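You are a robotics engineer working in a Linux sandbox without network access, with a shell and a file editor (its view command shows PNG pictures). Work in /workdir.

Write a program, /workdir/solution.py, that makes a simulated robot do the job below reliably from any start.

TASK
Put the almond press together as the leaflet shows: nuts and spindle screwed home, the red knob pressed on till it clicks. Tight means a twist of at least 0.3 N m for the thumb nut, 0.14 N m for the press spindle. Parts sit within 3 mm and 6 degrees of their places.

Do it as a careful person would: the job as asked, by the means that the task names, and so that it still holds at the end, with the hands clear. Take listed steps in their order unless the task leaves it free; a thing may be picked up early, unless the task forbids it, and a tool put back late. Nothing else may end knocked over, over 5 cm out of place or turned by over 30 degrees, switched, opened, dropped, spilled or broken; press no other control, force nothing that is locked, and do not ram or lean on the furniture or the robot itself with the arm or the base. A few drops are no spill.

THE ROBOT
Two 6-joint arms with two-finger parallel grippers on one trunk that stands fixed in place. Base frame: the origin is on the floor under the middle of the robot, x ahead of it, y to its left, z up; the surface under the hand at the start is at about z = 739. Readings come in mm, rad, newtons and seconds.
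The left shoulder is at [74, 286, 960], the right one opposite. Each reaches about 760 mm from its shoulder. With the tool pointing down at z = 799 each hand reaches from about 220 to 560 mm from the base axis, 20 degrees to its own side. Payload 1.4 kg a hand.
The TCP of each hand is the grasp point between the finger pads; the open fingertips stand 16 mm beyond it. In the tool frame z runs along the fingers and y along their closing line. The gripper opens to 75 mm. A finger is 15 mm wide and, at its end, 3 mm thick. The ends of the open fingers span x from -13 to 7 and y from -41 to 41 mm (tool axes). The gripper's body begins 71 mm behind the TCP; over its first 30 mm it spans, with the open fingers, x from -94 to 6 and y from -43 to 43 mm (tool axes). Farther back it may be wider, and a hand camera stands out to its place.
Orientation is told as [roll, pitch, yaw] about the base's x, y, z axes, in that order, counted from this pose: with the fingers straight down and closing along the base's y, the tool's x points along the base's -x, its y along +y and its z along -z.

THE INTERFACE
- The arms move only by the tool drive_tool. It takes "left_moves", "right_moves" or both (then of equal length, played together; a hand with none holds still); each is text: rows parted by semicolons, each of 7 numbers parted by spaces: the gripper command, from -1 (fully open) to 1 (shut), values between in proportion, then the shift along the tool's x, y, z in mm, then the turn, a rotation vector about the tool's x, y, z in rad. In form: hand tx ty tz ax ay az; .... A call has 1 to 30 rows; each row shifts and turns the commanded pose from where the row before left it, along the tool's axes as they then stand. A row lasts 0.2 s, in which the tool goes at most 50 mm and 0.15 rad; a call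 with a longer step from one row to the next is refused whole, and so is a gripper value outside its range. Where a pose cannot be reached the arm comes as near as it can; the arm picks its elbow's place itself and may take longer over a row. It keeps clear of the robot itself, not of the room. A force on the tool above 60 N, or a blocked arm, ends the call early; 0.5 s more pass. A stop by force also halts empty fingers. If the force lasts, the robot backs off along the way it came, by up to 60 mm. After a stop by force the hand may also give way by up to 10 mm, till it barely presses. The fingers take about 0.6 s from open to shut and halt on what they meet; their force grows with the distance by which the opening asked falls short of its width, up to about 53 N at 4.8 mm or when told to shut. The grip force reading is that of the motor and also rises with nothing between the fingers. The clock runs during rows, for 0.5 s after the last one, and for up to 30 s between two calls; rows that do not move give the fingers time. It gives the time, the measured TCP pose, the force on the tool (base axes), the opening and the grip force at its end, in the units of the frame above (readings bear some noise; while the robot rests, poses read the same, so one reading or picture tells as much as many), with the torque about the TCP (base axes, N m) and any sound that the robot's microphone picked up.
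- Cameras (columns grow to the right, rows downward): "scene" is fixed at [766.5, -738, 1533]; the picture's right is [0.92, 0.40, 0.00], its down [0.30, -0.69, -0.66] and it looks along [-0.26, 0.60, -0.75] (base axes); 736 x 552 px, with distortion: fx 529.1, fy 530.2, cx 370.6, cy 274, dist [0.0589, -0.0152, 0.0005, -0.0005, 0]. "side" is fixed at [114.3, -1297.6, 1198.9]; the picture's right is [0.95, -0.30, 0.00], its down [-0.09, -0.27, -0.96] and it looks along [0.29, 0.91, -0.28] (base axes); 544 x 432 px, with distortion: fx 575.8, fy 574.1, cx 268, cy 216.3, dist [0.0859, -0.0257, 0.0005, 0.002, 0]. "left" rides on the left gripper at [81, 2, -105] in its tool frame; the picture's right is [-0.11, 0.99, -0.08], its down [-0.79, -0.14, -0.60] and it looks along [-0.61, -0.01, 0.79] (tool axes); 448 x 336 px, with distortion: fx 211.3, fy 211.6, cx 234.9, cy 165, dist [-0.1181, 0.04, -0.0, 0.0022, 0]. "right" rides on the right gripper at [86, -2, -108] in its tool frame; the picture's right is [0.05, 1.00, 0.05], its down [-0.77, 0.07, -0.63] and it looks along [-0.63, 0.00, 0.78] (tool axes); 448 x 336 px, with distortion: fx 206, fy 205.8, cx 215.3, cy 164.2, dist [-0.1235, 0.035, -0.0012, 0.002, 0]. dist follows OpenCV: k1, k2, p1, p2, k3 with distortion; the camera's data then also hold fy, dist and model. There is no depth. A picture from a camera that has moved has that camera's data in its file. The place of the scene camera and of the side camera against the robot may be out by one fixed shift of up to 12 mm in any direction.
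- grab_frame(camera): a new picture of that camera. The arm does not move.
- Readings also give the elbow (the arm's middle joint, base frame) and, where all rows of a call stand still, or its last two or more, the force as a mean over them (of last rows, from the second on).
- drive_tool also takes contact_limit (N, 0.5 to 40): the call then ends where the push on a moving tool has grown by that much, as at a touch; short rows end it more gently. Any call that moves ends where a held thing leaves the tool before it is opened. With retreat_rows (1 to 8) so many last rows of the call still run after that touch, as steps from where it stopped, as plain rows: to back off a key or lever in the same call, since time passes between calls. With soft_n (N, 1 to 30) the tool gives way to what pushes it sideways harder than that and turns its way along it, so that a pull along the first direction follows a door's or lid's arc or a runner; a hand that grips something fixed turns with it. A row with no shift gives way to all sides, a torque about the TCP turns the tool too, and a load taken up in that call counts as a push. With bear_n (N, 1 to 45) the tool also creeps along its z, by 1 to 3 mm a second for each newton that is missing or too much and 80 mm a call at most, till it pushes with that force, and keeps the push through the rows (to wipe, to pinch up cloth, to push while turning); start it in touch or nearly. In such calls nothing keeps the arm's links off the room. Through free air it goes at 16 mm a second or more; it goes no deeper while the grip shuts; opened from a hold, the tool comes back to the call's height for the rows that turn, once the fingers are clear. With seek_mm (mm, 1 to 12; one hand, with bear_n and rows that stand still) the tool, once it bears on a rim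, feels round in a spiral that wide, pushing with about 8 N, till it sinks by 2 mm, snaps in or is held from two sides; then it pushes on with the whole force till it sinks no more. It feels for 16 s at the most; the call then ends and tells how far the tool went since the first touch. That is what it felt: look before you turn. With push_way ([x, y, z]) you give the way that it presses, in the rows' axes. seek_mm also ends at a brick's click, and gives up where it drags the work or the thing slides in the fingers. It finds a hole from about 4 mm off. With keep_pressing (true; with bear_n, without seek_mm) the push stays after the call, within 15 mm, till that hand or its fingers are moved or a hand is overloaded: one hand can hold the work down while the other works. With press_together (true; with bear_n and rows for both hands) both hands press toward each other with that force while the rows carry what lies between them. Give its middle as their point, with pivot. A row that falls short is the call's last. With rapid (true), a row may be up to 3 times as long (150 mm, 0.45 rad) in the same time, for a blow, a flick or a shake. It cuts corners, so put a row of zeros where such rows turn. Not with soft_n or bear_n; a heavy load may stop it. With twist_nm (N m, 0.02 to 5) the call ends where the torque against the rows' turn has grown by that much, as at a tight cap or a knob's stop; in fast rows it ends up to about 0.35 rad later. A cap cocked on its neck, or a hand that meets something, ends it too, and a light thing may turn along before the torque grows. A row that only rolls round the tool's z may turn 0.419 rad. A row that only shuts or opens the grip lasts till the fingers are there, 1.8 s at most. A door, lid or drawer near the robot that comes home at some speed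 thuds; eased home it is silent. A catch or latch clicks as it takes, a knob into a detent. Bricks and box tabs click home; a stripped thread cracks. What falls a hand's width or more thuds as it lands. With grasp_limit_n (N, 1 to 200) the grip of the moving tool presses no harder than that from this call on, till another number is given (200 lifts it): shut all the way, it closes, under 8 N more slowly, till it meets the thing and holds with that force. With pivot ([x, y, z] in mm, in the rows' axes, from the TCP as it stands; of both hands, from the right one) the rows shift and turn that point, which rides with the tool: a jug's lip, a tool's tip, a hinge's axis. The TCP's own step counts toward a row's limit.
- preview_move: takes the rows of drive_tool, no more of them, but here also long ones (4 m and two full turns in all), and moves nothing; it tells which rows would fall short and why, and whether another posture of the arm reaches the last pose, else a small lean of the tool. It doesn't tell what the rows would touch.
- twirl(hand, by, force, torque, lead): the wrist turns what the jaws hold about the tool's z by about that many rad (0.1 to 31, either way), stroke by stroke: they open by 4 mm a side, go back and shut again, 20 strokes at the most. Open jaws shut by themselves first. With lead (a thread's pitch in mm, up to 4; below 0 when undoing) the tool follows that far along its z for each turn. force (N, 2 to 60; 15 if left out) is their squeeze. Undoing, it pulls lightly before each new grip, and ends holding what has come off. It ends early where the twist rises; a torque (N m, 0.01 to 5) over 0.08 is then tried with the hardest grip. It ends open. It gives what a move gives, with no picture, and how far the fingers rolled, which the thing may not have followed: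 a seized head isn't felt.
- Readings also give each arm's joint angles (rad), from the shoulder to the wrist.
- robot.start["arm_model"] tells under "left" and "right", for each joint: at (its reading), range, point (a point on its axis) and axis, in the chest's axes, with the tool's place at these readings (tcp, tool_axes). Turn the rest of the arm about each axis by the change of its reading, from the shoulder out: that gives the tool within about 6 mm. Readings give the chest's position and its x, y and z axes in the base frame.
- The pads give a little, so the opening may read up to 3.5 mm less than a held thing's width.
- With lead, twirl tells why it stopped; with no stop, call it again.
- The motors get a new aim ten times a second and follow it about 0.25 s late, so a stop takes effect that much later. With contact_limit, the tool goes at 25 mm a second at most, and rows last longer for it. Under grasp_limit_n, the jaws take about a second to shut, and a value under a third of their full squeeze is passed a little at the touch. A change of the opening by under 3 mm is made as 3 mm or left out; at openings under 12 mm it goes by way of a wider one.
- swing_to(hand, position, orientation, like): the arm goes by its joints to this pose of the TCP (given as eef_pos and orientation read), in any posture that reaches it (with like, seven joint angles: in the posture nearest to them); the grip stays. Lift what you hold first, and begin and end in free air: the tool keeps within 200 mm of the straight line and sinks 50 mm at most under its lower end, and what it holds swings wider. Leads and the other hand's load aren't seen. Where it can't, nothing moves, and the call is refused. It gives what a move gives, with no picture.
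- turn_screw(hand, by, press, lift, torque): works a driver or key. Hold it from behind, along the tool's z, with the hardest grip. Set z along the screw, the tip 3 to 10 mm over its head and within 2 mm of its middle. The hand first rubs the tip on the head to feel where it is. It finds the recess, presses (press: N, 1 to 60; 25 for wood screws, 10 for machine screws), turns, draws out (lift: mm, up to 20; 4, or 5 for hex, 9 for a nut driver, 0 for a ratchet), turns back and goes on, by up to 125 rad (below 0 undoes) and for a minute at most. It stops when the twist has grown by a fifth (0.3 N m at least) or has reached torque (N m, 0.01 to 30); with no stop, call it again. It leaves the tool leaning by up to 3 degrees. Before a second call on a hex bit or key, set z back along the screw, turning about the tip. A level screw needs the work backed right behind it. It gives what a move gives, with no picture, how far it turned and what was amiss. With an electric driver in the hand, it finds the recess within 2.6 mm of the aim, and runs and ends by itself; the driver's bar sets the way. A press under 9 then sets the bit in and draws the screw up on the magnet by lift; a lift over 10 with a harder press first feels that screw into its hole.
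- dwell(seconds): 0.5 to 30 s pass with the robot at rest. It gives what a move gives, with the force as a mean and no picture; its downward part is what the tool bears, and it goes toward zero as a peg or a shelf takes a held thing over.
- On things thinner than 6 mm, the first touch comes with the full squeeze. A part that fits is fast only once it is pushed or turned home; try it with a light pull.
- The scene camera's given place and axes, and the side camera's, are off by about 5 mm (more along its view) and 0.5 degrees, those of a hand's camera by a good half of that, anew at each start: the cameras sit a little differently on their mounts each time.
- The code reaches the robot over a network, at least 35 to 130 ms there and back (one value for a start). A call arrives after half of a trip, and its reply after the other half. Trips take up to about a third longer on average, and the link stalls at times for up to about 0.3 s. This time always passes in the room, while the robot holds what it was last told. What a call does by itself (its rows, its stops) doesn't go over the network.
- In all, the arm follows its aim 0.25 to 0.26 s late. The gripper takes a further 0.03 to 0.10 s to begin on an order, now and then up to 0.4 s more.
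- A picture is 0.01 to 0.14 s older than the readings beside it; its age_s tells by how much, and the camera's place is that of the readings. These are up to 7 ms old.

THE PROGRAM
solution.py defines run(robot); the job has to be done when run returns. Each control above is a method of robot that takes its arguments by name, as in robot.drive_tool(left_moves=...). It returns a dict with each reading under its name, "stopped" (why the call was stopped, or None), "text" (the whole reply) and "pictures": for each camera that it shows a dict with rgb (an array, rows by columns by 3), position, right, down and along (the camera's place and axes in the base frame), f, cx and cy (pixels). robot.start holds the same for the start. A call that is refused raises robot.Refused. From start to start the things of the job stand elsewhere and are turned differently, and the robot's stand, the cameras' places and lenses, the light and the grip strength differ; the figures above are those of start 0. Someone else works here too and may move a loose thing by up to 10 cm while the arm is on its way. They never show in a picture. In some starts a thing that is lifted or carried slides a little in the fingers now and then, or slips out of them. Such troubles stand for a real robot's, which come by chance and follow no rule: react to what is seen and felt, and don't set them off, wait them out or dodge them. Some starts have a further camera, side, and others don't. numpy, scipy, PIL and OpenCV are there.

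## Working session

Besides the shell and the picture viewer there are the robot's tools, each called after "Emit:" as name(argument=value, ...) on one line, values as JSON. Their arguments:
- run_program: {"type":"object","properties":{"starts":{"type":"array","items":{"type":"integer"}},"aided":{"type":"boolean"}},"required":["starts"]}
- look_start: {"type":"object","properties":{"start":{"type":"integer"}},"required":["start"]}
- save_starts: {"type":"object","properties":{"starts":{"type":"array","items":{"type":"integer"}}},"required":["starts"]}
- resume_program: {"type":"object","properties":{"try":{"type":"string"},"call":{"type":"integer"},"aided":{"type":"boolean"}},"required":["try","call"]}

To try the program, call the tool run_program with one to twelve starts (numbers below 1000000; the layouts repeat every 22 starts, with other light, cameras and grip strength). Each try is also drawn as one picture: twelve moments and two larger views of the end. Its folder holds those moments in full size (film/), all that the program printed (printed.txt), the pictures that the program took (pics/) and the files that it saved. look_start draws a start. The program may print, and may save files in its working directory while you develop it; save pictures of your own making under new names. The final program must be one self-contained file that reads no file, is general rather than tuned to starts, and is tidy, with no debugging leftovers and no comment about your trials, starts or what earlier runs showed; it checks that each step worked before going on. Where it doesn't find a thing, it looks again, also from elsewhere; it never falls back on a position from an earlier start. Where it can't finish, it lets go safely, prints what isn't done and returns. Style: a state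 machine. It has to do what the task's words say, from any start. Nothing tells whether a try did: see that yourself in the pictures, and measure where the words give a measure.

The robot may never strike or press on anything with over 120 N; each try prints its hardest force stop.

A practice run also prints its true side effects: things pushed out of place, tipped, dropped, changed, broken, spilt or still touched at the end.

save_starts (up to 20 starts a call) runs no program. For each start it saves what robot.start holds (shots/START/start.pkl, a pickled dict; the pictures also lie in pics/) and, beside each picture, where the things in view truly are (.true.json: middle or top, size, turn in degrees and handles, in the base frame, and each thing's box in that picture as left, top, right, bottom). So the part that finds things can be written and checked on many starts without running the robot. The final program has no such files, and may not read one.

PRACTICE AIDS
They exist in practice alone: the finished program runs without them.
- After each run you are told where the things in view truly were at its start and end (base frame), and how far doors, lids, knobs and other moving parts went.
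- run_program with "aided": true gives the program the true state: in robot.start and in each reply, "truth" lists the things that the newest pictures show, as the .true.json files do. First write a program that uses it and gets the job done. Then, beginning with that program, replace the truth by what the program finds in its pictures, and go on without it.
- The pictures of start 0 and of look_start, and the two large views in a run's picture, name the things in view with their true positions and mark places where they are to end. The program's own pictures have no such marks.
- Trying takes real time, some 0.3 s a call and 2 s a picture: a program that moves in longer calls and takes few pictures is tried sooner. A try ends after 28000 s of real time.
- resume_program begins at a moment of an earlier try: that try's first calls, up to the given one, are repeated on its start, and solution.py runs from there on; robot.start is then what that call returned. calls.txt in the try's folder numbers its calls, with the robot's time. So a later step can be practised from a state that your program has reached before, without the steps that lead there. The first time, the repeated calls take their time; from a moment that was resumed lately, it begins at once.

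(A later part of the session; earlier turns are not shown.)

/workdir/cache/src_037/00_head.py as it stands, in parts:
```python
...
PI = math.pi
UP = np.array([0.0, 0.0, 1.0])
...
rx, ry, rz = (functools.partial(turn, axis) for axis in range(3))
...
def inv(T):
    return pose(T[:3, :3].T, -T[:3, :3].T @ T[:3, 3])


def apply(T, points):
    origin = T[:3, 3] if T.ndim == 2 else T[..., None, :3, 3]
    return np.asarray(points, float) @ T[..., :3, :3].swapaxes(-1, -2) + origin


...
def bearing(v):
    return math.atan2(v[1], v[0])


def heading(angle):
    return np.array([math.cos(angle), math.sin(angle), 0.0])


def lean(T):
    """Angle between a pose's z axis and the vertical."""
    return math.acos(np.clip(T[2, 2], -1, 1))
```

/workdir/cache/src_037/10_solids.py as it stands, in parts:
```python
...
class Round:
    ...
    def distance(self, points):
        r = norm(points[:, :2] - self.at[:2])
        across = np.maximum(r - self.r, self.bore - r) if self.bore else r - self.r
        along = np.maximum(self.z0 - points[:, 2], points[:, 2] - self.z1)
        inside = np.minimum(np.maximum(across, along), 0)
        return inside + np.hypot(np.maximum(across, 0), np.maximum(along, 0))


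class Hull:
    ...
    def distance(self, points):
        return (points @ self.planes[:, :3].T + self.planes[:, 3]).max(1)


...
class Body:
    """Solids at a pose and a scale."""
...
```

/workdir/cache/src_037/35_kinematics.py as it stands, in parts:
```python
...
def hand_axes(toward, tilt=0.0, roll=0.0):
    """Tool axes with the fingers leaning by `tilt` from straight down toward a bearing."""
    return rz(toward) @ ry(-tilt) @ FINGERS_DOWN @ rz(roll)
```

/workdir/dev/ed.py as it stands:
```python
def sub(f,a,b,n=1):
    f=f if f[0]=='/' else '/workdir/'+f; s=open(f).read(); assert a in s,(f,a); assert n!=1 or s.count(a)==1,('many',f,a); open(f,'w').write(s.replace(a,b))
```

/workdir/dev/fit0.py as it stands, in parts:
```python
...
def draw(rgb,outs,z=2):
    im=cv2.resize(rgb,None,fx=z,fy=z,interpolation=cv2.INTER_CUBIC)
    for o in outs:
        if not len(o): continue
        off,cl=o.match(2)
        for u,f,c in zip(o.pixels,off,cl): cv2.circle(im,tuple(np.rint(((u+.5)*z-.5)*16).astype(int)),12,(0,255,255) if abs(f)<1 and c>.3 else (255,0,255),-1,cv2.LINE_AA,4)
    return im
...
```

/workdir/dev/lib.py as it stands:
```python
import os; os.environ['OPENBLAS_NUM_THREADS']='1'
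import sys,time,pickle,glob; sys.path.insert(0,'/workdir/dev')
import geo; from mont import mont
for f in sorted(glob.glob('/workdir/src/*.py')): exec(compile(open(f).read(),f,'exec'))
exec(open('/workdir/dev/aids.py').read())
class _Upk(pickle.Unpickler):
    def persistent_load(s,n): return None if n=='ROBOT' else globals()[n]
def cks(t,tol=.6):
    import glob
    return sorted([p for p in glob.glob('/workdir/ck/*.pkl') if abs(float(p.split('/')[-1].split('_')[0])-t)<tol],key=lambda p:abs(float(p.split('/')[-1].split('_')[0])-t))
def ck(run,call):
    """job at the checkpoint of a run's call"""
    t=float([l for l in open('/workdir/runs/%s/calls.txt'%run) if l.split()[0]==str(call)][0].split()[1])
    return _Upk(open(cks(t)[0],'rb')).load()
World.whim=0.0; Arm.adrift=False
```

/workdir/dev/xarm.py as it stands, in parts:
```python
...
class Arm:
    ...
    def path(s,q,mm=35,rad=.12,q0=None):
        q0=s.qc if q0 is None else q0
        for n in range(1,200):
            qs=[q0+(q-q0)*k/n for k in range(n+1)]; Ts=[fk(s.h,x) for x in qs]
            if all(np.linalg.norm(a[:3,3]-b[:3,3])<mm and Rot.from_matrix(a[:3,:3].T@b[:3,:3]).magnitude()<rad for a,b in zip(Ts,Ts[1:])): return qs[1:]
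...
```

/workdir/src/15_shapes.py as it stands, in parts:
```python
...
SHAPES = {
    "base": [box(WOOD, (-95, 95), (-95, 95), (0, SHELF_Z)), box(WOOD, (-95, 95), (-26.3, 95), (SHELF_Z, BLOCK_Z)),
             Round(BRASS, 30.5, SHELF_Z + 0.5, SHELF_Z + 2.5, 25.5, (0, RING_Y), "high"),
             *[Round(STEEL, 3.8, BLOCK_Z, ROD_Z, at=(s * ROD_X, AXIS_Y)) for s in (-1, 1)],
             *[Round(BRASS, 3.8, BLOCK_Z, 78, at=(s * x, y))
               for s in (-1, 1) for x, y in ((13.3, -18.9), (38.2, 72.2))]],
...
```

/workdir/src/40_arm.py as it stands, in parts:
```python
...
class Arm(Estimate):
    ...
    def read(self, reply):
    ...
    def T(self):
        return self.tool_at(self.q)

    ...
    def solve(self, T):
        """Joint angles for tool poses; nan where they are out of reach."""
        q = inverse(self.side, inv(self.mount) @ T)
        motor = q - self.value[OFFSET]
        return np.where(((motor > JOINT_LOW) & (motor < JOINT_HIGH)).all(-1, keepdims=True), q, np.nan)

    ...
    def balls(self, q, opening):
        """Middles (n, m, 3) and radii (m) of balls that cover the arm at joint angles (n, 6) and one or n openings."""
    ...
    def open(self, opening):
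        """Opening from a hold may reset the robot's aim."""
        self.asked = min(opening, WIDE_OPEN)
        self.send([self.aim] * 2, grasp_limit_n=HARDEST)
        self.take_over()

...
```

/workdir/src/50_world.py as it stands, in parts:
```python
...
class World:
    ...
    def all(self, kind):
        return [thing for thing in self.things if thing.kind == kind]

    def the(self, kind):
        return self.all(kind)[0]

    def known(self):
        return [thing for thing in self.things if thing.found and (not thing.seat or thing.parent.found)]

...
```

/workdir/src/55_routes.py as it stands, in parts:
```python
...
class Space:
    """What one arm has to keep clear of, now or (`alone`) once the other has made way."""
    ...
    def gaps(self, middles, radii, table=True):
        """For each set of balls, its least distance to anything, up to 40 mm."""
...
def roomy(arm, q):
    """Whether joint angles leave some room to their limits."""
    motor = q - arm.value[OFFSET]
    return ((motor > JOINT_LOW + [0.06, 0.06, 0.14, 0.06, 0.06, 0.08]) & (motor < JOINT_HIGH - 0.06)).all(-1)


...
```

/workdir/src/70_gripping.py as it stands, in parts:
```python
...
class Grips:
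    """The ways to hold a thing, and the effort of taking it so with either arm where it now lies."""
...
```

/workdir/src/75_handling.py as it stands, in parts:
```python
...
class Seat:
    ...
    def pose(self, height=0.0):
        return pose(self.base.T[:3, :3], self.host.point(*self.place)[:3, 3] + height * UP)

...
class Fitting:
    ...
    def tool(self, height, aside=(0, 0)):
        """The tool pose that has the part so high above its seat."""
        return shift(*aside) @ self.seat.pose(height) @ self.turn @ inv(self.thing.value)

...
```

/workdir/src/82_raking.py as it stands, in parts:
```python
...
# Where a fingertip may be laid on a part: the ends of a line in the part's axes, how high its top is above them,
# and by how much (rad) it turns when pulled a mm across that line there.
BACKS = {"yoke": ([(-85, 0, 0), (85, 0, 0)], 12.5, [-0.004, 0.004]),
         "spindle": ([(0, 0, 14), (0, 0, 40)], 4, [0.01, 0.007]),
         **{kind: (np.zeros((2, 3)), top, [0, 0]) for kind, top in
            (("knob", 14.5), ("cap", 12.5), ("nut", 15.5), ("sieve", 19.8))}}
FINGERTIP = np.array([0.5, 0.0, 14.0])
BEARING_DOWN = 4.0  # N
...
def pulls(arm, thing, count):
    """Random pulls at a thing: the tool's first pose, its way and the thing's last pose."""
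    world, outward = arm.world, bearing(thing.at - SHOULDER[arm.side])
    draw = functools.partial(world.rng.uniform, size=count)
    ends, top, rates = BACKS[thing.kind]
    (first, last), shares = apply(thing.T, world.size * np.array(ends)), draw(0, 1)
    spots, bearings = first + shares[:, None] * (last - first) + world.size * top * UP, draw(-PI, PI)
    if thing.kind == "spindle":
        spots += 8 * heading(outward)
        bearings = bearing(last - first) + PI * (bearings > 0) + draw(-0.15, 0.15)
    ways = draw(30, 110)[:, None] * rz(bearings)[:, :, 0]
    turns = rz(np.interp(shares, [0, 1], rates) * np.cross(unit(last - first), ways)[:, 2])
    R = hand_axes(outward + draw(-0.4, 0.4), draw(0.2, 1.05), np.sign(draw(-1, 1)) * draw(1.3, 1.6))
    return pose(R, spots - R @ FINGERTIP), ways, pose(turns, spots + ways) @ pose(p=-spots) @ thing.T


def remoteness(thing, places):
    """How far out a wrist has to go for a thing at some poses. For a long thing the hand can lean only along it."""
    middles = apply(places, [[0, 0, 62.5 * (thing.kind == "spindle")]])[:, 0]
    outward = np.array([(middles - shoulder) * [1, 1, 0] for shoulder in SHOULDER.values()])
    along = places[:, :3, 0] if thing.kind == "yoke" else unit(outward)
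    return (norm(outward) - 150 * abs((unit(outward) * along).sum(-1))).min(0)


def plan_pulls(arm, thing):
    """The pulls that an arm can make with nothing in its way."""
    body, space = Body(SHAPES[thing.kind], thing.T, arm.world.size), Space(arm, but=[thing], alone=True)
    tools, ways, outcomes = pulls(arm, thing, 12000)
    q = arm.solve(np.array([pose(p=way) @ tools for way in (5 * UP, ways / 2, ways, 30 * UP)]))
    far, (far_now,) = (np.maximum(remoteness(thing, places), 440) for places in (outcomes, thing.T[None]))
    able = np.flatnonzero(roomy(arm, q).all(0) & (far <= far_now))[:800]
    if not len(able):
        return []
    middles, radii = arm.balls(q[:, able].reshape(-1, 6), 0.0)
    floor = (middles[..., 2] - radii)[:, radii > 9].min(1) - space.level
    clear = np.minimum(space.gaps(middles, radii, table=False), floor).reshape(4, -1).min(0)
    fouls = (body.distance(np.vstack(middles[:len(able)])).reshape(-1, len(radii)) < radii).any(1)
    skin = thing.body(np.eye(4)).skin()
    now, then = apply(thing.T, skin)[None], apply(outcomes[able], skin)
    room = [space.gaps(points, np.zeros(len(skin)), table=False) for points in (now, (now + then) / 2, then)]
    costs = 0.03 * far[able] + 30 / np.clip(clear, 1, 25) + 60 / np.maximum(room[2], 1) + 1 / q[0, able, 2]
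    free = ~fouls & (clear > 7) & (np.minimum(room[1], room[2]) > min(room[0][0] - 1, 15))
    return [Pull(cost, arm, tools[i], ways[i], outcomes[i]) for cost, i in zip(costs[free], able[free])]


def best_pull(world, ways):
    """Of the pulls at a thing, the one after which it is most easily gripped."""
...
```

```bash
cd /workdir && ls runs/051_start176 && ls runs/051_start176/film | head -20 && cat src/15_shapes.py && sed -n 1,115p src/55_routes.py
```

```text
calls.txt
dev.log
film
film.png
log.pkl
ov0040_right.jpg
ov0047_right.jpg
ov0053_right.jpg
ov0058_left.jpg
ov0067_scene.jpg
ov0069_scene.jpg
ov0071_scene.jpg
ov0073_scene.jpg
ov0078_left.jpg
ov0083_right.jpg
ov0090_scene.jpg
ov0094_right.jpg
ov0095_right.jpg
ov0096_scene.jpg
ov0099_right.jpg
ov0100_scene.jpg
ov0108_right.jpg
ov0109_scene.jpg
ov0110_scene.jpg
ov0115_left.jpg
ov0117_scene.jpg
ov0119_left.jpg
ov0121_left.jpg
ov0123_left.jpg
ov0128_scene.jpg
ov0130_left.jpg
ov0131_left.jpg
ov0132_scene.jpg
ov0134_left.jpg
ov0135_scene.jpg
ov0146_left.jpg
ov0147_scene.jpg
ov0148_scene.jpg
ov0150_left.jpg
ov0155_scene.jpg
ov0158_left.jpg
ov0161_left.jpg
ov0162_scene.jpg
ov0163_right.jpg
ov0171_left.jpg
ov0172_scene.jpg
ov0173_right.jpg
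ov0181_left.jpg
ov0182_scene.jpg
ov0183_right.jpg
ov0187_left.jpg
ov0188_scene.jpg
ov0189_right.jpg
ov0190_scene.jpg
ov0196_left.jpg
ov0201_scene.jpg
ov0204_left.jpg
ov0205_left.jpg
ov0206_scene.jpg
ov0212_left.jpg
ov0213_scene.jpg
ov0220_left.jpg
ov0221_scene.jpg
ov0227_left.jpg
ov0228_scene.jpg
ov0229_scene.jpg
ov0232_left.jpg
ov0238_scene.jpg
ov0241_left.jpg
ov0244_left.jpg
ov0245_scene.jpg
ov0246_right.jpg
ov0249_left.jpg
ov0250_scene.jpg
ov0251_right.jpg
ov0257_left.jpg
ov0258_scene.jpg
ov0259_right.jpg
ov0261_left.jpg
ov0262_scene.jpg
ov0263_right.jpg
ov0270_left.jpg
ov0271_scene.jpg
ov0272_right.jpg
ov0273_scene.jpg
ov0278_left.jpg
ov0285_scene.jpg
ov0288_left.jpg
ov0289_left.jpg
ov0290_scene.jpg
ov0294_left.jpg
ov0295_scene.jpg
ov0299_left.jpg
ov0300_scene.jpg
ov0308_left.jpg
ov0309_scene.jpg
ov0315_left.jpg
ov0316_scene.jpg
ov0322_left.jpg
ov0323_scene.jpg
ov0324_scene.jpg
ov0330_right.jpg
ov0345_scene.jpg
ov0347_right.jpg
ov0349_right.jpg
ov0353_scene.jpg
ov0355_right.jpg
ov0357_right.jpg
ov0361_scene.jpg
ov0363_right.jpg
ov0365_right.jpg
ov0369_scene.jpg
ov0371_right.jpg
ov0373_right.jpg
ov0377_scene.jpg
ov0379_right.jpg
ov0381_right.jpg
ov0385_scene.jpg
ov0387_right.jpg
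ov0389_right.jpg
ov0393_scene.jpg
ov0395_right.jpg
ov0397_right.jpg
ov0401_scene.jpg
ov0403_right.jpg
ov0405_right.jpg
ov0409_scene.jpg
ov0411_right.jpg
ov0413_right.jpg
ov0417_scene.jpg
ov0419_right.jpg
ov0421_right.jpg
ov0425_scene.jpg
ov0427_right.jpg
ov0429_right.jpg
ov0433_scene.jpg
ov0435_right.jpg
ov0437_right.jpg
ov0441_scene.jpg
ov0443_right.jpg
ov0445_right.jpg
ov0449_scene.jpg
ov0451_right.jpg
ov0453_right.jpg
ov0457_scene.jpg
ov0459_right.jpg
ov0461_right.jpg
ov0465_scene.jpg
ov0467_right.jpg
ov0469_right.jpg
ov0479_left.jpg
ov0480_right.jpg
ov0481_scene.jpg
pics
printed.txt
solution.py
00_0s.png
01_132s.png
02_220s.png
03_346s.png
04_442s.png
05_505s.png
06_580s.png
07_668s.png
08_738s.png
09_809s.png
10_862s.png
11_919s.png
# ---------------------------------------------------------------- the kit, at its nominal size

# In the base's axes x runs from rod to rod and the cup's shelf lies toward -y.
AXIS_Y, ROD_X, RING_Y = 33.6, 75.0, -60.4
SHELF_Z, BLOCK_Z, ROD_Z = 19.5, 70.5, 199.0

SHAPES = {
    "base": [box(WOOD, (-95, 95), (-95, 95), (0, SHELF_Z)), box(WOOD, (-95, 95), (-26.3, 95), (SHELF_Z, BLOCK_Z)),
             Round(BRASS, 30.5, SHELF_Z + 0.5, SHELF_Z + 2.5, 25.5, (0, RING_Y), "high"),
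             *[Round(STEEL, 3.8, BLOCK_Z, ROD_Z, at=(s * ROD_X, AXIS_Y)) for s in (-1, 1)],
             *[Round(BRASS, 3.8, BLOCK_Z, 78, at=(s * x, y))
               for s in (-1, 1) for x, y in ((13.3, -18.9), (38.2, 72.2))]],
    "cup": [Round(CREAM, 23.3, 0, 33.5, 21, rims="low"), Round(CREAM, 25.5, 33.5, 35.8, 21.5, rims="high"),
            Round(CREAM, 22, 0, 3, rims="")],
    "strainer": [Round(GREEN, 27.3, 14, 24.3, 24), Round(STEEL, 24, 14, 15, rims=""), Round(STEEL, 15, 0, 14, rims="")],
    "pan": [Round(GREEN, 48.5, 0, 22, 45.5), Round(GREEN, 46, 0, 3, rims=""),
            box(GREEN, (-8, 8), (-87.6, -46), (0.3, 11))],
    "sieve": [Round(STEEL, 38.2, 0, 3.2), Round(STEEL, 4.5, 3.2, 19.8)],
    "basket": [Round(MESH, 36.5, 0, 55, 35, rims="low"), Round(MESH, 38, 55, 57, 35, rims="high")],
    "ram": [Round(WOOD, 34.1, 0, 9.5), Round(WOOD, 11.4, 9.5, 64)],
    "cap": [Round(BLACK, 15.6, 0, 12.5)],
    "tube": [Round(STEEL, 9.5, 0, 100), hole(4.5, 100)],
    "yoke": [box(GREEN, (-93.9, 93.9), (-15.3, 15.3), (0, 12.5)), Round(BRASS, 12.6, 12.5, 19.5), hole(6, 19.5),
             hole(4.7, 12.5, (-ROD_X, 0)), hole(4.7, 12.5, (ROD_X, 0))],
    "nut": [Round(BRASS, 14, 6, 15.5), Round(BRASS, 8.5, 0, 6, rims="low"), hole(3.5, 15.5)],
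    "spindle": [Round(STEEL, 5, 0, 28, rims="low"), Round(STEEL, 6, 28, 55.5, rims=""), Round(STEEL, 13.1, 55.5, 69.5),
                Round(STEEL, 4.5, 69.5, 79.5, rims="high")],
    "knob": [Round(RED, 27.3, 0, 14.5)],
    "holder": [box(WOOD, (-91, 91), (-24.1, 24.1), (0, 27.8)), hole(6, 27.8, (62.7, 0))],
    "leaflet": [Hull(CREAM, [(x, y, z) for x in (-210, 210) for y, z in ((0, 0), (163, 266), (168, 263), (5, 0))],
                     [(0, 4), (0, 1), (4, 5), (1, 5)]),
                box(CREAM, (-190, 190), (8, 190), (0, 2), False)],
}
# The flanks of the lying spindle mirror the table, so from afar only a grey core of it shows.
SPINDLE_CORE = [Round(SHINE, 5.5, -1, 55, rims="low"), Round(SHINE, 12, 55, 70), Round(SHINE, 4.5, 70, 80, rims="high")]


def finger(s):
    tip = [(8.9, 0, 14.7), (8.9, s * 1.0, 14.7), (-6.5, 0, 14.7), (-6.5, s * 1.0, 14.7)]
    knee = [(8.9, 0, -14.6), (8.9, s * 6.4, -14.6), (-26.2, 0, -14.6), (-26.2, s * 4, -14.6)]
    root = [(8.9, s * 23.5, -56), (-44.7, 0, -42), *itertools.product((8.9, -60), (0, s * 24), (-70,))]
    return [Hull(FINGER, tip + knee, [(0, 2), (1, 5), (2, 6)]), Hull(FINGER, knee + root, [(1, 4), (2, 5)]),
            box(FINGER, (-96, -50), (0, s * 22), (-68, -54), False)]


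FINGERS = {s: finger(s) for s in (-1, 1)}
PALM = [box(FINGER, (-94, 7), (-48, 48), (-100, -61), False), Round(FINGER, 30, -200, -100, at=(-44, 0)),
        box(FINGER, (-15, 65), (-8, 8), (-124, -108), False)]
HAND_CAMERA = [box(FINGER, (-13, 13), (-13, 13), (-26, -2), False)]
# ---------------------------------------------------------------- getting about

class Space:
    """What one arm has to keep clear of, now or (`alone`) once the other has made way."""

    def __init__(self, arm, but=(), extra=(), alone=False):
        world, other = arm.world, arm.world.other(arm)
        self.arm, self.level = arm, world.level
        things = [thing.body() for thing in world.known() if thing not in but and thing is not arm.held]
        if not world.the("base").found:  # it may stand anywhere about its last place
            things.append(Body([Round(WOOD, 220, 0, 220)], world.the("base").T))
        self.berths = {**dict.fromkeys([*things, *world.walls, *extra], 0), STAND: 12,
                       **dict.fromkeys(other.bodies(parked(other) if alone else None), 25)}

    def gaps(self, middles, radii, table=True):
        """For each set of balls, its least distance to anything, up to 40 mm."""
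        gaps = np.minimum(middles[..., 2] - table * self.level, radii + 40)
        for body, berth in self.berths.items():
            near = norm(middles - body.middle) < body.extent + berth + gaps
            if near.any():
                gaps[near] = np.minimum(gaps[near], body.distance(middles[near]) - berth)
        return (gaps - radii).min(-1)

    def clearance(self, path, opening=None):
        """The same for the arm, with what it holds, at each of some joint angles."""
        arm = self.arm
        gaps = self.gaps(*arm.balls(path, arm.opening if opening is None else opening))
        if arm.held:
            cargo = arm.held.body(arm.held.value).skin()
            gaps = np.minimum(gaps, self.gaps(apply(arm.tool_at(path), cargo), np.zeros(len(cargo))))
        return gaps


def roomy(arm, q):
    """Whether joint angles leave some room to their limits."""
    motor = q - arm.value[OFFSET]
    return ((motor > JOINT_LOW + [0.06, 0.06, 0.14, 0.06, 0.06, 0.08]) & (motor < JOINT_HIGH - 0.06)).all(-1)


def tucked(bearing_out, roll=0.0):
    """Joint angles with the hand drawn in, high above everything on the table."""
    return np.array([bearing_out, -0.3, 1.78, 1.3, 0.0, roll])


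def raised(q, by):
    return np.clip(q + by * np.array([0, -1, 0.35, 0.65, 0, 0]), JOINT_LOW + 0.05, JOINT_HIGH - 0.05)


def paced(side, corners):
    """A path through joint angles, one point for each row, and how far (mm) the hand has come at each."""
    fine = np.vstack([np.linspace(a, b, 12) for a, b in zip(corners, corners[1:])])
    T, points, _ = forward(side, fine)
    turning = norm(np.diff(T[:, :3, :3], axis=0).reshape(-1, 9)) / math.sqrt(2)
    steps = np.max([norm(np.diff(T[:, :3, 3], axis=0)), norm(np.diff(points[:, 3], axis=0)), 250 * turning,
                    250 * abs(np.diff(fine, axis=0)).max(1)], axis=0)
    lengths = np.concatenate([[0], np.cumsum(steps)])
    come = lengths[-1] * eased(3 + int(lengths[-1] / 21))
    return np.column_stack([np.interp(come, lengths, joint) for joint in fine.T]), come


def route(arm, goal, margin=25.0):
    """The shortest path found to some joint angles that keeps clear, or None."""
    space, start, rng = Space(arm), arm.q, arm.world.rng

    def ways_out(q):
        lifts = [[raised(q, by)] for by in (0.12, 0.25, 0.45, 0.7)]
        return [[], *lifts, *(lift + [tucked(q[0], q[5])] for lift in [[], lifts[1]])]

    ways = [[start, *out, *back[::-1], goal] for out in ways_out(start) for back in ways_out(goal)]
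    ways.sort(key=lambda way: norm(np.diff(way, axis=0) * [2, 2, 1.5, 1, 1, 0.3]).sum())
    for _ in range(80):
        corners = [raised(q + rng.normal(0, 0.2, 6), rng.uniform(0, 0.7)) for q in (start, goal)]
        ways.append([start, *corners, goal])
    first, last = space.clearance(np.array([start, goal]))
    best, least_lack = None, 12.0
    for way in ways:
        path, come = paced(arm.side, way)
        gaps = space.clearance(path)
        lack = (np.minimum(margin, np.minimum(first + 0.2 * come, last + 0.2 * (come[-1] - come))) - gaps).max()
        if lack < least_lack and gaps.min() > min(first - 1, last - 1, 6):
            best, least_lack = path, lack
            if lack < 2:
                break
    return best


def travel(arm, goal):
    if abs(goal - arm.q).max() > 0.015:
        path = route(arm, goal)
        if path is None:
            raise Trouble(f"no clear way for the {arm.side} arm")
        arm.follow(path)


def parked(arm, outward=0.6):
    """Joint angles with the hand drawn in, and the arm turned `outward` as far as the walls let it."""
    goals = np.array([tucked(angle * np.sign(SHOULDER[arm.side][1])) for angle in np.linspace(-0.2, outward, 5)])
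    middles, radii = arm.balls(goals, WIDE_OPEN)
    free = [all((wall.distance(balls) > radii + 70).all() for wall in arm.world.walls) for balls in middles]
    return goals[max(sum(free) - 1, 0)]


def tuck(arm, outward=0.6):
    goal = parked(arm, outward)
    if abs(goal - arm.q).max() > 0.08:
        travel(arm, goal)


def make_way(arm):
    """Gets the other arm out of this one's way, if need be after this one has got out of the other's."""
    try:
        tuck(arm.world.other(arm))
    except Trouble:
        tuck(arm)
        tuck(arm.world.other(arm))
```

View /workdir/runs/051_start176/ov0349_right.jpg

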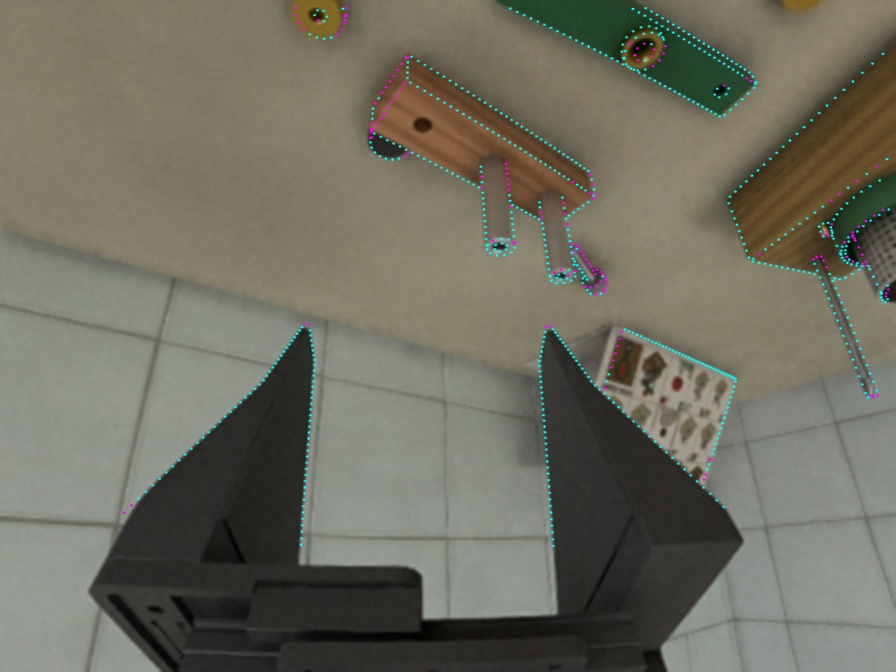

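View /workdir/runs/051_start176/film/07_668s.png

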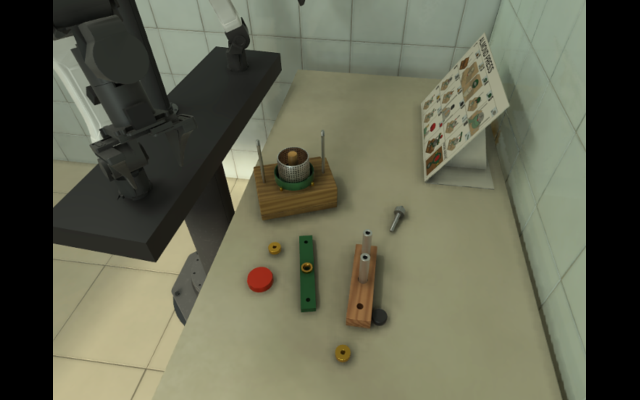

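```bash
cd /workdir && sed -n 328,346p runs/051_start176/calls.txt | cut -c1-200; cat dev/aids.py | head -80
```

```text
328 604.8 s drive_tool
329 605.8 s drive_tool
330 605.9 s grab_frame
331 607.8 s drive_tool
332 610.0 s drive_tool
333 611.8 s drive_tool
334 613.5 s drive_tool
335 615.3 s drive_tool
336 617.3 s drive_tool
337 618.7 s drive_tool
338 619.5 s swing_to
339 620.3 s swing_to
340 621.5 s drive_tool
341 622.3 s swing_to
342 624.7 s drive_tool
343 631.3 s drive_tool
344 632.3 s drive_tool
345 632.4 s grab_frame
346 637.5 s drive_tool
np.set_printoptions(precision=2,suppress=True,linewidth=200)
KIND={'press base':'base','catch cup':'cup','cup strainer':'strainer','drip pan':'pan','sieve plate':'sieve','pulp basket':'basket','press ram':'ram','thrust cap':'cap','press yoke':'yoke','spacer tube':'tube','press spindle':'spindle','press knob':'knob','thumb nut':'nut','spindle holder':'holder','almond press leaflet':'leaflet'}
HEIGHT=dict(base=200,cup=36.7,strainer=24.9,pan=23,sieve=20.2,basket=57.6,ram=65.3,cap=13.4,yoke=20.2,tube=100.7,spindle=79.7,knob=15.3,nut=16.3,holder=28.8,leaflet=266)
def centre(t,T=None): return apply(t.T if T is None else T,t.scale.value*[0,dict(pan=-19.7,leaflet=96).get(t.kind,0),HEIGHT[t.kind]/2])
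def terr(t,truth,T=None):
    c=[centre(t,T)-x['centre'] for x in truth if KIND.get(x['name'])==t.kind]
    return min(c,key=norm) if c else np.full(3,np.nan)
def overlay(w,pic,z=2,things=None):
    im=cv2.resize(np.clip(pic.rgb-12,0,255).astype('uint8'),None,fx=z,fy=z,interpolation=cv2.INTER_CUBIC)
    for s in w.sightings(pic,(things or w.known())+[Finger(a,s) for a in w.arms.values() for s in(-1,1)]):
        o=s.outline; off,cl=o.match(2)
        for u,f,c in zip(o.pixels,off,cl): cv2.circle(im,tuple(np.rint(((u+.5)*z-.5)*16).astype(int)),10,(0,255,255) if abs(f)<1.2 and c>.25 else (255,0,255),-1,cv2.LINE_AA,4)
    return im
```

```bash
cd /workdir && cat > dev/t_pull.py <<'E'
exec(open('/workdir/dev/lib.py').read())
job,n,truth=ck('051_start176',348)
w=job.world; thing=w.the('cap'); arm=w.arms['right']
print(thing.at,w.the('holder').at,bearing(w.the('holder').T[:3,0]),[t.at for t in w.all('tube')])
body, space = Body(SHAPES[thing.kind], thing.T, arm.world.size), Space(arm, but=[thing], alone=True)
tools, ways, outcomes = pulls(arm, thing, 12000)
q = arm.solve(np.array([pose(p=way) @ tools for way in (5 * UP, ways / 2, ways, 30 * UP)]))
far, (far_now,) = (np.maximum(remoteness(thing, places), 440) for places in (outcomes, thing.T[None]))
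print(far_now, roomy(arm,q).all(0).sum(), (roomy(arm,q).all(0)&(far<=far_now)).sum())
able = np.flatnonzero(roomy(arm, q).all(0))[:3000]
middles, radii = arm.balls(q[:, able].reshape(-1, 6), 0.0)
floor = (middles[..., 2] - radii)[:, radii > 9].min(1) - space.level
clear = np.minimum(space.gaps(middles, radii, table=False), floor).reshape(4, -1).min(0)
fouls = (body.distance(np.vstack(middles[:len(able)])).reshape(-1, len(radii)) < radii).any(1)
skin = thing.body(np.eye(4)).skin()
now, then = apply(thing.T, skin)[None], apply(outcomes[able], skin)
room = [space.gaps(points, np.zeros(len(skin)), table=False) for points in (now, (now + then) / 2, then)]
r=(np.minimum(room[1], room[2]) > min(room[0][0] - 1, 15))
print('room0',room[0],'fouls',fouls.mean(),'clear',np.percentile(clear,[50,90,99,100]),'r',r.mean())
for c in (7,5,3):
  ok=~fouls&(clear>c)&r
  print(c,ok.sum(),np.sort(far[able][ok]-far_now)[:10])
E
python3 dev/t_pull.py; sed -n 1,60p src/40_arm.py | grep -n "HAND_BALLS" -A12 | head -40
```

```text
[ 631.83 -434.05  739.31] [ 589.16 -369.18  739.35] 1.6490300421587927 [array([ 588.57, -369.9 ,  744.12]), array([ 584.02, -307.63,  744.11])]
440.0 9763 5498
room0 [-1.22] fouls 0.0 clear [-16.24  -4.74   1.56   3.64] r 0.499
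7 0 []
5 0 []
3 3 [ 1.24  1.83 12.33]
31:HAND_BALLS = np.array([
32-    *[(x, y, -82, 20) for x in (-11, -44, -77) for y in (-30, 0, 30)],
33-    *[(-44, 0, z, 34) for z in (-115, -145, -175)], *[(x, 0, -116, 10) for x in (5, 25, 45, 65)]], float)
34-
35-
36-def eased(count):
37-    """Shares of a way, one for each row, that set out and arrive gently."""
38-    return (1 - np.cos(PI * np.arange(1, count + 1) / count)) / 2
39-
40-
41-def senses_along(start, path):
42-    """Which way each joint has to be pulled: before it sets out, and then at each point of the path."""
43-    senses = np.zeros((len(path) + 1, 6))
```

```bash
cd /workdir && cat > /tmp/e.py <<'E'
import sys; sys.path.insert(0,'dev')
from ed import sub
p='src/82_raking.py'
sub(p,'''# and by how much (rad) it turns when pulled a mm across that line there.
BACKS = {"yoke": ([(-85, 0, 0), (85, 0, 0)], 12.5, [-0.004, 0.004]),
         "spindle": ([(0, 0, 14), (0, 0, 40)], 4, [0.01, 0.007]),
         **{kind: (np.zeros((2, 3)), top, [0, 0]) for kind, top in
            (("knob", 14.5), ("cap", 12.5), ("nut", 15.5), ("sieve", 19.8))}}
''','''# by how much (rad) it turns when pulled a mm across that line there, and how far beyond the line the tip may lie.
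BACKS = {"yoke": ([(-85, 0, 0), (85, 0, 0)], 12.5, [-0.004, 0.004], (0, 6)),
         "spindle": ([(0, 0, 14), (0, 0, 40)], 4, [0.01, 0.007], (8, 8)),
         **{kind: (np.zeros((2, 3)), top, [0, 0], (0, beyond)) for kind, top, beyond in
            (("knob", 14.5, 16), ("cap", 12.5, 8), ("nut", 15.5, 5), ("sieve", 19.8, 0))}}
''')
sub(p,'''the tool's first pose, its way and the thing's last pose."""''','''the tool's first pose, its way, the thing's last pose and the risk of a miss."""''')
sub(p,'''    ends, top, rates = BACKS[thing.kind]
    (first, last), shares = apply(thing.T, world.size * np.array(ends)), draw(0, 1)
    spots, bearings = first + shares[:, None] * (last - first) + world.size * top * UP, draw(-PI, PI)
    if thing.kind == "spindle":
        spots += 8 * heading(outward)
''','''    ends, top, rates, (least, most) = BACKS[thing.kind]
    (first, last), shares = apply(thing.T, world.size * np.array(ends)), draw(0, 1)
    beyond, bearings = np.interp(draw(-1, 1), [0, 0.8], [least, most]), draw(-PI, PI)
    spots = first + np.outer(shares, last - first) + np.outer(beyond, heading(outward)) + world.size * top * UP
    if thing.kind == "spindle":
''')
sub(p,'''    return pose(R, spots - R @ FINGERTIP), ways, pose(turns, spots + ways) @ pose(p=-spots) @ thing.T
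''','''    outcomes = pose(turns, spots + ways) @ pose(p=-spots) @ thing.T
    return pose(R, spots - R @ FINGERTIP), ways, outcomes, 0.25 * (beyond - least)
''')
sub(p,'tools, ways, outcomes = pulls(','tools, ways, outcomes, risks = pulls(')
sub(p,'''    costs = 0.03 * far[able] + 30 / np.clip(clear, 1, 25) + 60 / np.maximum(room[2], 1) + 1 / q[0, able, 2]
    free = ~fouls & (clear > 7) & ''','''    costs = (0.03 * far + risks + 1 / q[0, :, 2])[able] + 60 / np.maximum(room[2], 1)
    costs += 30 / np.clip(clear, 1, 25) + 4 * (clear < 7)
    free = ~fouls & (clear > 1) & ''')
sub(p,'(far <= far_now))[:800]','(far <= far_now + 25 * arm.world.whim))[:1200]')
E
python3 /tmp/e.py && cat > dev/t_pull.py <<'E'
exec(open('/workdir/dev/lib.py').read())
job,n,truth=ck('051_start176',348)
w=job.world; thing=w.the('cap'); arm=w.arms['right']
for whim in (0,0,0.7):
  w.whim=whim
  t=time.time(); p=best_pull(w,Grips(w,thing)); print(len(plan_pulls(arm,thing)),p.cost,p.way,apply(p.tool,[FINGERTIP])-thing.at,np.degrees(lean(p.tool@pose(rx(PI)))),time.time()-t)
E
python3 dev/t_pull.py; cat dev/t_plan.py; cat dev/x_job.py | head -60
```

```text
5 33.550945879675325 [ 9.45 38.13  0.  ] [[ 2.87 -0.67 12.52]] 20.5148632301369 1.3030548095703125
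2 34.425523373124804 [ 9.87 36.74  0.  ] [[ 0.    0.   12.52]] 22.979266333965374 1.2628412246704102
6 28.694893677627377 [22.81 28.22  0.  ] [[ 5.52 -1.29 12.52]] 19.481175021485665 1.3546257019042969
"""Dry run of the planners on the surveyed layouts. SEED=n: also shifts two loose parts as the co-worker might."""
exec(open('/workdir/dev/lib.py').read()); exec(open('/workdir/dev/plot.py').read())
SEED=int(os.environ.get('SEED',0))
def jostle(w,t,rng):
    for _ in range(200):
        T=nudge(t.T,np.array([*rng.uniform(40,100)*heading(rng.uniform(0,7)),0,0,rng.uniform(-.4,.4)])); sk=t.body(T).skin()
        far=min(a.reach(T[:3,3]) for a in w.arms.values())
        if w.top.inside(sk).min()>10 and far<700 and all(o.body().distance(sk).min()>15 for o in w.known() if o is not t): t.put(w.table,T,flat(1)); return
for i in map(int,sys.argv[1:]):
    w=pickle.load(open(f'/workdir/cache/d{i}.pkl','rb'))[0]; t0=time.time(); out=[]; stuck=[]
    w.rng=rng=np.random.default_rng(SEED*1000+i); base=w.the('base'); bad=False
    moved=rng.choice(14,2,replace=False) if SEED else []
    def room():
        for n in range(14):
            site,way=choose_site(w,stuck)
            for t in way:
                r=plan_relay(w,Grips(w,t),site)
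                if r: out.append('~%s'%t.kind[:3]); t.put(w.table,r[1],flat(1)); break
            else:
                if way: stuck.extend(way); out.append('STUCK'+str([t.kind for t in way])); continue
                if norm(site[:3,3]-base.at)==0: return site
                arm,grip,width,rise,end=plan_drag(w,site); out.append('D%s%.0f'%(arm.side[0],width))
                base.put(w.table,nudge(end,rng.normal(0,1,6)*[6,6,0,0,0,.1]*bool(SEED)),flat(1))
        raise Trouble('restless')
    try:
        for k,(kind,host,place,depth) in enumerate(STEPS):
            seat=Seat(w,kind,host,place,depth); t=next(t for t in w.all(kind) if not t.seat); s=''
            if k in moved and kind!='tube' and t.found: jostle(w,t,rng)
            for n in range(10 if t.found else 0):
                site=room()
                g=Grips(w,t); f=g.fitting(seat); p=g.plan(f)
                if p: s+='!%.1f'%p.cost if p.cost>4 else ''; break
                if f.min()==np.inf: raise Trouble('NOFIT '+kind)
                r=plan_relay(w,g,site,seat)
                h=None if g.plan() else hindrance(w,t)
                if h: r=plan_relay(w,Grips(w,h),site)
                if not r:
                    p=best_pull(w,g); s+='R'; t.put(w.table,p.outcome,flat(1)); continue
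                s+='~'+h.kind[:3] if h else '>'; (h or t).put(w.table,r[1],flat(1))
            else:
                if t.found: raise Trouble('endless %s %s'%(kind,s))
            if s: out.append(kind[:3]+s)
            t.put(base,seat.pose(),flat(1)); t.seat=seat; t.found=True
    except (Trouble,ValueError) as e:
        out.append('TROUBLE %s'%e); pickle.dump(w,open(f'/workdir/cache/bad{i}_{SEED}.pkl','wb')); cv2.imwrite(f'/workdir/v/bad{i}_{SEED}.png',topdown(w,[],.4)[...,::-1])
    print(i,SEED,'%.0fs'%(time.time()-t0),base.at[:2].round(),' '.join(out),flush=True)
import sys,os,time,pickle,traceback,re; sys.path.insert(0,'/workdir/dev')
exec(open('/workdir/dev/aids.py').read())
np.set_printoptions(precision=1,suppress=True,linewidth=200)
USUAL=re.compile(r'^(t:|left_|right_|chest |left joints allow|right joints allow)')
class D: n=0; last=None; lastn=0; truth={}; pending=[]; w=None; f=None; depth=0; job=None; ov=True
def log(*a): print('%4d %5.0f'%(D.n,D.last['t']),' '*D.depth+' '.join(str(x) for x in a),file=D.f,flush=True)
SURVEY=[]
class Dev:
    def __init__(s,r): s.r=r; s.start=r.start; s.Refused=r.Refused
    def __getattr__(s,name):
        f=getattr(s.r,name)
        def g(**kw):
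            if name!='grab_frame': flush()
            try: r=f(**kw)
            except s.Refused as e: log('REFUSED',name,e); raise
            D.n+=1
            if D.n<=30 and s.start['t']==0:
                SURVEY.append((name,kw,r))
                if D.n==30: pickle.dump([('start',{},s.start)]+SURVEY,open('log.pkl','wb')); SURVEY.clear()
            if name!='grab_frame':
                D.last,D.lastn=r,D.n
                odd=[l for l in r['text'].splitlines() if l.strip() and not USUAL.match(l) and not ('out of reach' in l and 'grasp_limit_n' in kw)]
                if odd: log('[%s]'%name,' | '.join(odd)[:400])
            if r.get('truth'):
                new={}
                for t in r['truth']: new.setdefault(t['name'],[]).append(dict(t,n=D.n))
                for k,v in new.items(): D.truth[k]=v+[o for o in sorted(D.truth.get(k,[]),key=lambda o:-min(math.dist(o['centre'],x['centre']) for x in v))][:max(0,len(D.truth.get(k,[]))-len(v))]
            return r
        return g
def flush():
    for n,p in D.pending:
        if D.ov and D.w.known(): cv2.imwrite('ov%04d_%s.jpg'%(n,p.camera),overlay(D.w,p)[...,::-1])
    D.pending=[]
def key(r): return '%.1f_%s'%(r['t'],'_'.join('%.0f'%x for x in [*r['left_eef_pos'],*r['right_eef_pos']]))
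def true_of(t):
    c=[x for v in D.truth.values() for x in v if KIND.get(x['name'])==t.kind]
    return min(c,key=lambda x:math.dist(x['centre'],centre(t))) if c else None
def err(t):
    x=true_of(t); return centre(t)-x['centre'] if x else np.full(3,np.nan)
def tell(t,ref=None):
    x=true_of(t); ref=ref or D.w.the('base')
    s='%s at %s lean %.1f'%(t.kind,t.at.round(),np.degrees(lean(t.T)))
    if x: s+=' | relerr %s tilt %s yaw %s/%.0f%s'%(err(t)-(err(ref) if ref is not t else 0),x['tilt'],x['yaw'],np.degrees(bearing(t.T[:3,0])),'' if x['n']>=D.lastn else ' STALE')
    return s
class Pk(pickle.Pickler):
    def persistent_id(s,o):
        if isinstance(o,Dev): return 'ROBOT'
        if isinstance(o,type) and globals().get(o.__name__) is o and o.__module__==Job.__module__: return o.__name__
class Upk(pickle.Unpickler):
    def persistent_load(s,n): return D.robot if n=='ROBOT' else globals()[n]
def wrapf(owner,name,after=None,before=None):
    f=owner[name] if isinstance(owner,dict) else getattr(owner,name)
    def g(*a,**k):
        if before: log('>',name,before(*a,**k))
        D.depth+=1
        try: r=f(*a,**k)
        finally: D.depth-=1
        if after:
            try: log('<',name,after(r,*a,**k))
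            except Exception as e: log('< hook failed',name,repr(e))
```

```bash
cd /workdir && grep -n "def hand_axes" -A6 src/*.py && cat > /tmp/e.py <<'E'
import sys; sys.path.insert(0,'dev')
from ed import sub
p='src/82_raking.py'
sub(p,'''    R = hand_axes(outward + draw(-0.4, 0.4), draw(0.2, 1.05), np.sign(draw(-1, 1)) * draw(1.3, 1.6))
''','''    by_edge = hand_axes(outward + draw(-0.4, 0.4), draw(0.2, 1.05), np.sign(draw(-1, 1)) * draw(1.3, 1.6))
    by_corner = hand_axes(outward + draw(-1.4, 1.4), draw(0.1, 0.9), draw(-PI, PI))
    cornered = (draw(0, 1) < 0.4) & (thing.kind != "spindle")
    R = np.where(cornered[:, None, None], by_corner, by_edge)
    tips = R @ FINGERTIP - 7 * (cornered * np.sign(R[:, 2, 0]))[:, None] * R[:, :, 0]
''')
sub(p,'''    return pose(R, spots - R @ FINGERTIP), ways, outcomes, 0.25 * (beyond - least)
''','''    return pose(R, spots - tips), ways, outcomes, 0.25 * (beyond - least) + 4 * cornered
''')
sub(p,'pulls(arm, thing, 12000)','pulls(arm, thing, 20000)')
sub(p,'[:1200]','[:1400]')
E
python3 /tmp/e.py; python3 dev/t_pull.py; cat src/82_raking.py | sed -n 14,40p
```

```text
src/35_kinematics.py:56:def hand_axes(toward, tilt=0.0, roll=0.0):
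src/35_kinematics.py-57-    """Tool axes with the fingers leaning by `tilt` from straight down toward a bearing."""
src/35_kinematics.py-58-    return rz(toward) @ ry(-tilt) @ FINGERS_DOWN @ rz(roll)
5 37.015736277416174 [-20.38 -75.6    0.  ] [[ 1.31 -6.81 13.75]] 20.421633225132467 1.6223788261413574
4 31.748407124508667 [-20.26 -72.04   0.  ] [[ 7.11 -1.67 12.52]] 23.866700696097393 1.507357120513916
11 34.14545153414979 [-19.05 -78.72   0.  ] [[ 0.    0.   12.52]] 20.006533717047812 1.6003608703613281

def pulls(arm, thing, count):
    """Random pulls at a thing: the tool's first pose, its way, the thing's last pose and the risk of a miss."""
    world, outward = arm.world, bearing(thing.at - SHOULDER[arm.side])
    draw = functools.partial(world.rng.uniform, size=count)
    ends, top, rates, (least, most) = BACKS[thing.kind]
    (first, last), shares = apply(thing.T, world.size * np.array(ends)), draw(0, 1)
    beyond, bearings = np.interp(draw(-1, 1), [0, 0.8], [least, most]), draw(-PI, PI)
    spots = first + np.outer(shares, last - first) + np.outer(beyond, heading(outward)) + world.size * top * UP
    if thing.kind == "spindle":
        bearings = bearing(last - first) + PI * (bearings > 0) + draw(-0.15, 0.15)
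    ways = draw(30, 110)[:, None] * rz(bearings)[:, :, 0]
    turns = rz(np.interp(shares, [0, 1], rates) * np.cross(unit(last - first), ways)[:, 2])
    by_edge = hand_axes(outward + draw(-0.4, 0.4), draw(0.2, 1.05), np.sign(draw(-1, 1)) * draw(1.3, 1.6))
    by_corner = hand_axes(outward + draw(-1.4, 1.4), draw(0.1, 0.9), draw(-PI, PI))
    cornered = (draw(0, 1) < 0.4) & (thing.kind != "spindle")
    R = np.where(cornered[:, None, None], by_corner, by_edge)
    tips = R @ FINGERTIP - 7 * (cornered * np.sign(R[:, 2, 0]))[:, None] * R[:, :, 0]
    outcomes = pose(turns, spots + ways) @ pose(p=-spots) @ thing.T
    return pose(R, spots - tips), ways, outcomes, 0.25 * (beyond - least) + 4 * cornered


def remoteness(thing, places):
    """How far out a wrist has to go for a thing at some poses. For a long thing the hand can lean only along it."""
    middles = apply(places, [[0, 0, 62.5 * (thing.kind == "spindle")]])[:, 0]
    outward = np.array([(middles - shoulder) * [1, 1, 0] for shoulder in SHOULDER.values()])
    along = places[:, :3, 0] if thing.kind == "yoke" else unit(outward)
```

```bash
cd /workdir && sed -n 18,34p src/40_arm.py; grep -n "def balls" -A22 src/40_arm.py; cat > dev/t_pull2.py <<'E'
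exec(open('/workdir/dev/lib.py').read())
job,n,truth=ck('051_start176',348)
w=job.world; thing=w.the('cap'); arm=w.arms['right']
space=Space(arm, but=[thing], alone=True)
tools, ways, outcomes,risks = pulls(arm, thing, 12000)
q = arm.solve(np.array([pose(p=way) @ tools for way in (5 * UP, ways / 2, ways, 30 * UP)]))
able = np.flatnonzero(roomy(arm, q).all(0))[:3000]
middles, radii = arm.balls(q[0, able].reshape(-1, 6), 0.0)
for t in w.known():
    if t is thing: continue
    d=t.body().distance(np.vstack(middles)).reshape(-1,len(radii))-radii
    if d.min()<20:
        i=d.min(1).argmax(); b=d[i].argmin()
        print(t.kind,np.percentile(d.min(1),[50,90,99,100]),b,radii[b],apply(inv(tools[able[i]]),middles[i,b:b+1]),risks[able[i]])
E
python3 dev/t_pull2.py
```

```text
MOUNT, OFFSET, FLEX, PLAY, SLACK = range(5)
ARM_ERRORS = np.array([[0, 0, -3, 0, -0.014, 0], [0] * 6, [0, 0, 0, 0.012, 0.012, 0],
                       [0.003, 0, 0, 0.001, 0.003, 0.002], [0] * 6])
ARM_SIGMAS = np.array([[10, 3, 4, 0.004, 0.006, 0], [0.01, 0.01, 0.01, 0.04, 0.03, 0.04],
                       [0, 0.001, 0.001, 0.008, 0.008, 0], [0.001, 0, 0, 0.001, 0.001, 0.001],
                       [0.002, 0.002, 0.003, 0.004, 0.003, 0.003]])

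# Balls (x, y, z, radius) that cover a finger, y counted outward from its pad, and the rest of the hand.
FINGER_BALLS = np.array([
    (5.5, 1.5, 13.5, 2), (-5, 1.5, 13.5, 2), (0, 1.5, 13.5, 2), (5.5, 2, 5, 2.5), (-3, 2, 5, 2.5), (-12.5, 2, 5, 2.5),
    (5, 3, -5, 3), (-8, 3, -5, 3), (-22, 3, -5, 3), (4, 4, -15, 4), (-13, 4, -15, 4), (-31, 4, -15, 4),
    (2, 6, -27, 6), (-18, 6, -27, 6), (-41, 6, -27, 6), (-1, 9, -40, 9), (-26, 9, -40, 9), (-54, 9, -40, 9),
    (-3, 12, -56, 13), (-26, 12, -56, 13), (-48, 12, -56, 13), (-68, 12, -58, 13), (-87, 12, -61, 13)], float)
HAND_BALLS = np.array([
    *[(x, y, -82, 20) for x in (-11, -44, -77) for y in (-30, 0, 30)],
    *[(-44, 0, z, 34) for z in (-115, -145, -175)], *[(x, 0, -116, 10) for x in (5, 25, 45, 65)]], float)

139:    def balls(self, q, opening):
140-        """Middles (n, m, 3) and radii (m) of balls that cover the arm at joint angles (n, 6) and one or n openings."""
141-        T, points, axes = forward(self.side, q)
142-        hand = np.vstack([FINGER_BALLS * [1, -1, 1, 1], FINGER_BALLS, HAND_BALLS, self.camera_ball()])
143-        parting = np.outer(np.repeat([-0.5, 0.5, 0], [len(FINGER_BALLS)] * 2 + [len(HAND_BALLS) + 1]), [0, 1, 0])
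144-        _, shoulder, elbow, wrist, knuckle, _ = points.swapaxes(0, 1)
145-        crook = elbow + 58 * np.cross(unit(wrist - elbow), axes[:, 2])
146-        limbs = [knuckle - 58 * axes[:, 4], *np.linspace(wrist, crook, 7), *np.linspace(elbow, shoulder, 7)[:4]]
147-        middles = np.concatenate([apply(T, hand[:, :3] + np.multiply.outer(opening, parting)), np.stack(limbs, 1)], 1)
148-        return apply(self.mount, middles), np.concatenate([hand[:, 3], np.full(len(limbs), 44.0)])
149-
150-    # ---- moving it
151-
152-    def give(self, q, wrench):
153-        """How far the aims have to lead for the TCP to exert a force (N) and a torque (N m)."""
154-        return jacobian(self.side, q).T @ (np.repeat([1e-3, 1.0], 3) * wrench) / STIFFNESS
155-
156-    def lead(self, q, sense):
157-        """How far the aims have to lead for the joints to move in these senses."""
158-        band = FRICTION + FRICTION_PER_NM * abs(own_weight(self.side, q))
159-        learnt = (self.extra_lag[0] * (1 - sense) + self.extra_lag[1] * (1 + sense)) / 2
160-        return sense * band + learnt + self.give(q, np.array([0, 0, self.load, 0, 0, 0]))
161-
tube [-0.49 29.4  49.96 62.71] 62 19.0 [[  92.59    1.03 -121.25]] 4.0
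yoke [45.1  64.55 74.24 81.67] 48 20.0 [[ -8.87  27.22 -85.57]] 4.0
nut [61.86 83.34 88.67 92.7 ] 0 2.0 [[ 4.42 -4.49  9.64]] 6.0
holder [-0.2   3.93  7.67 10.69] 6 3.0 [[ 2.58 -2.78 -9.37]] 6.0
tube [ 12.2   42.12  86.89 123.94] 48 20.0 [[-12.68  33.16 -85.49]] 5.217006324643716
```

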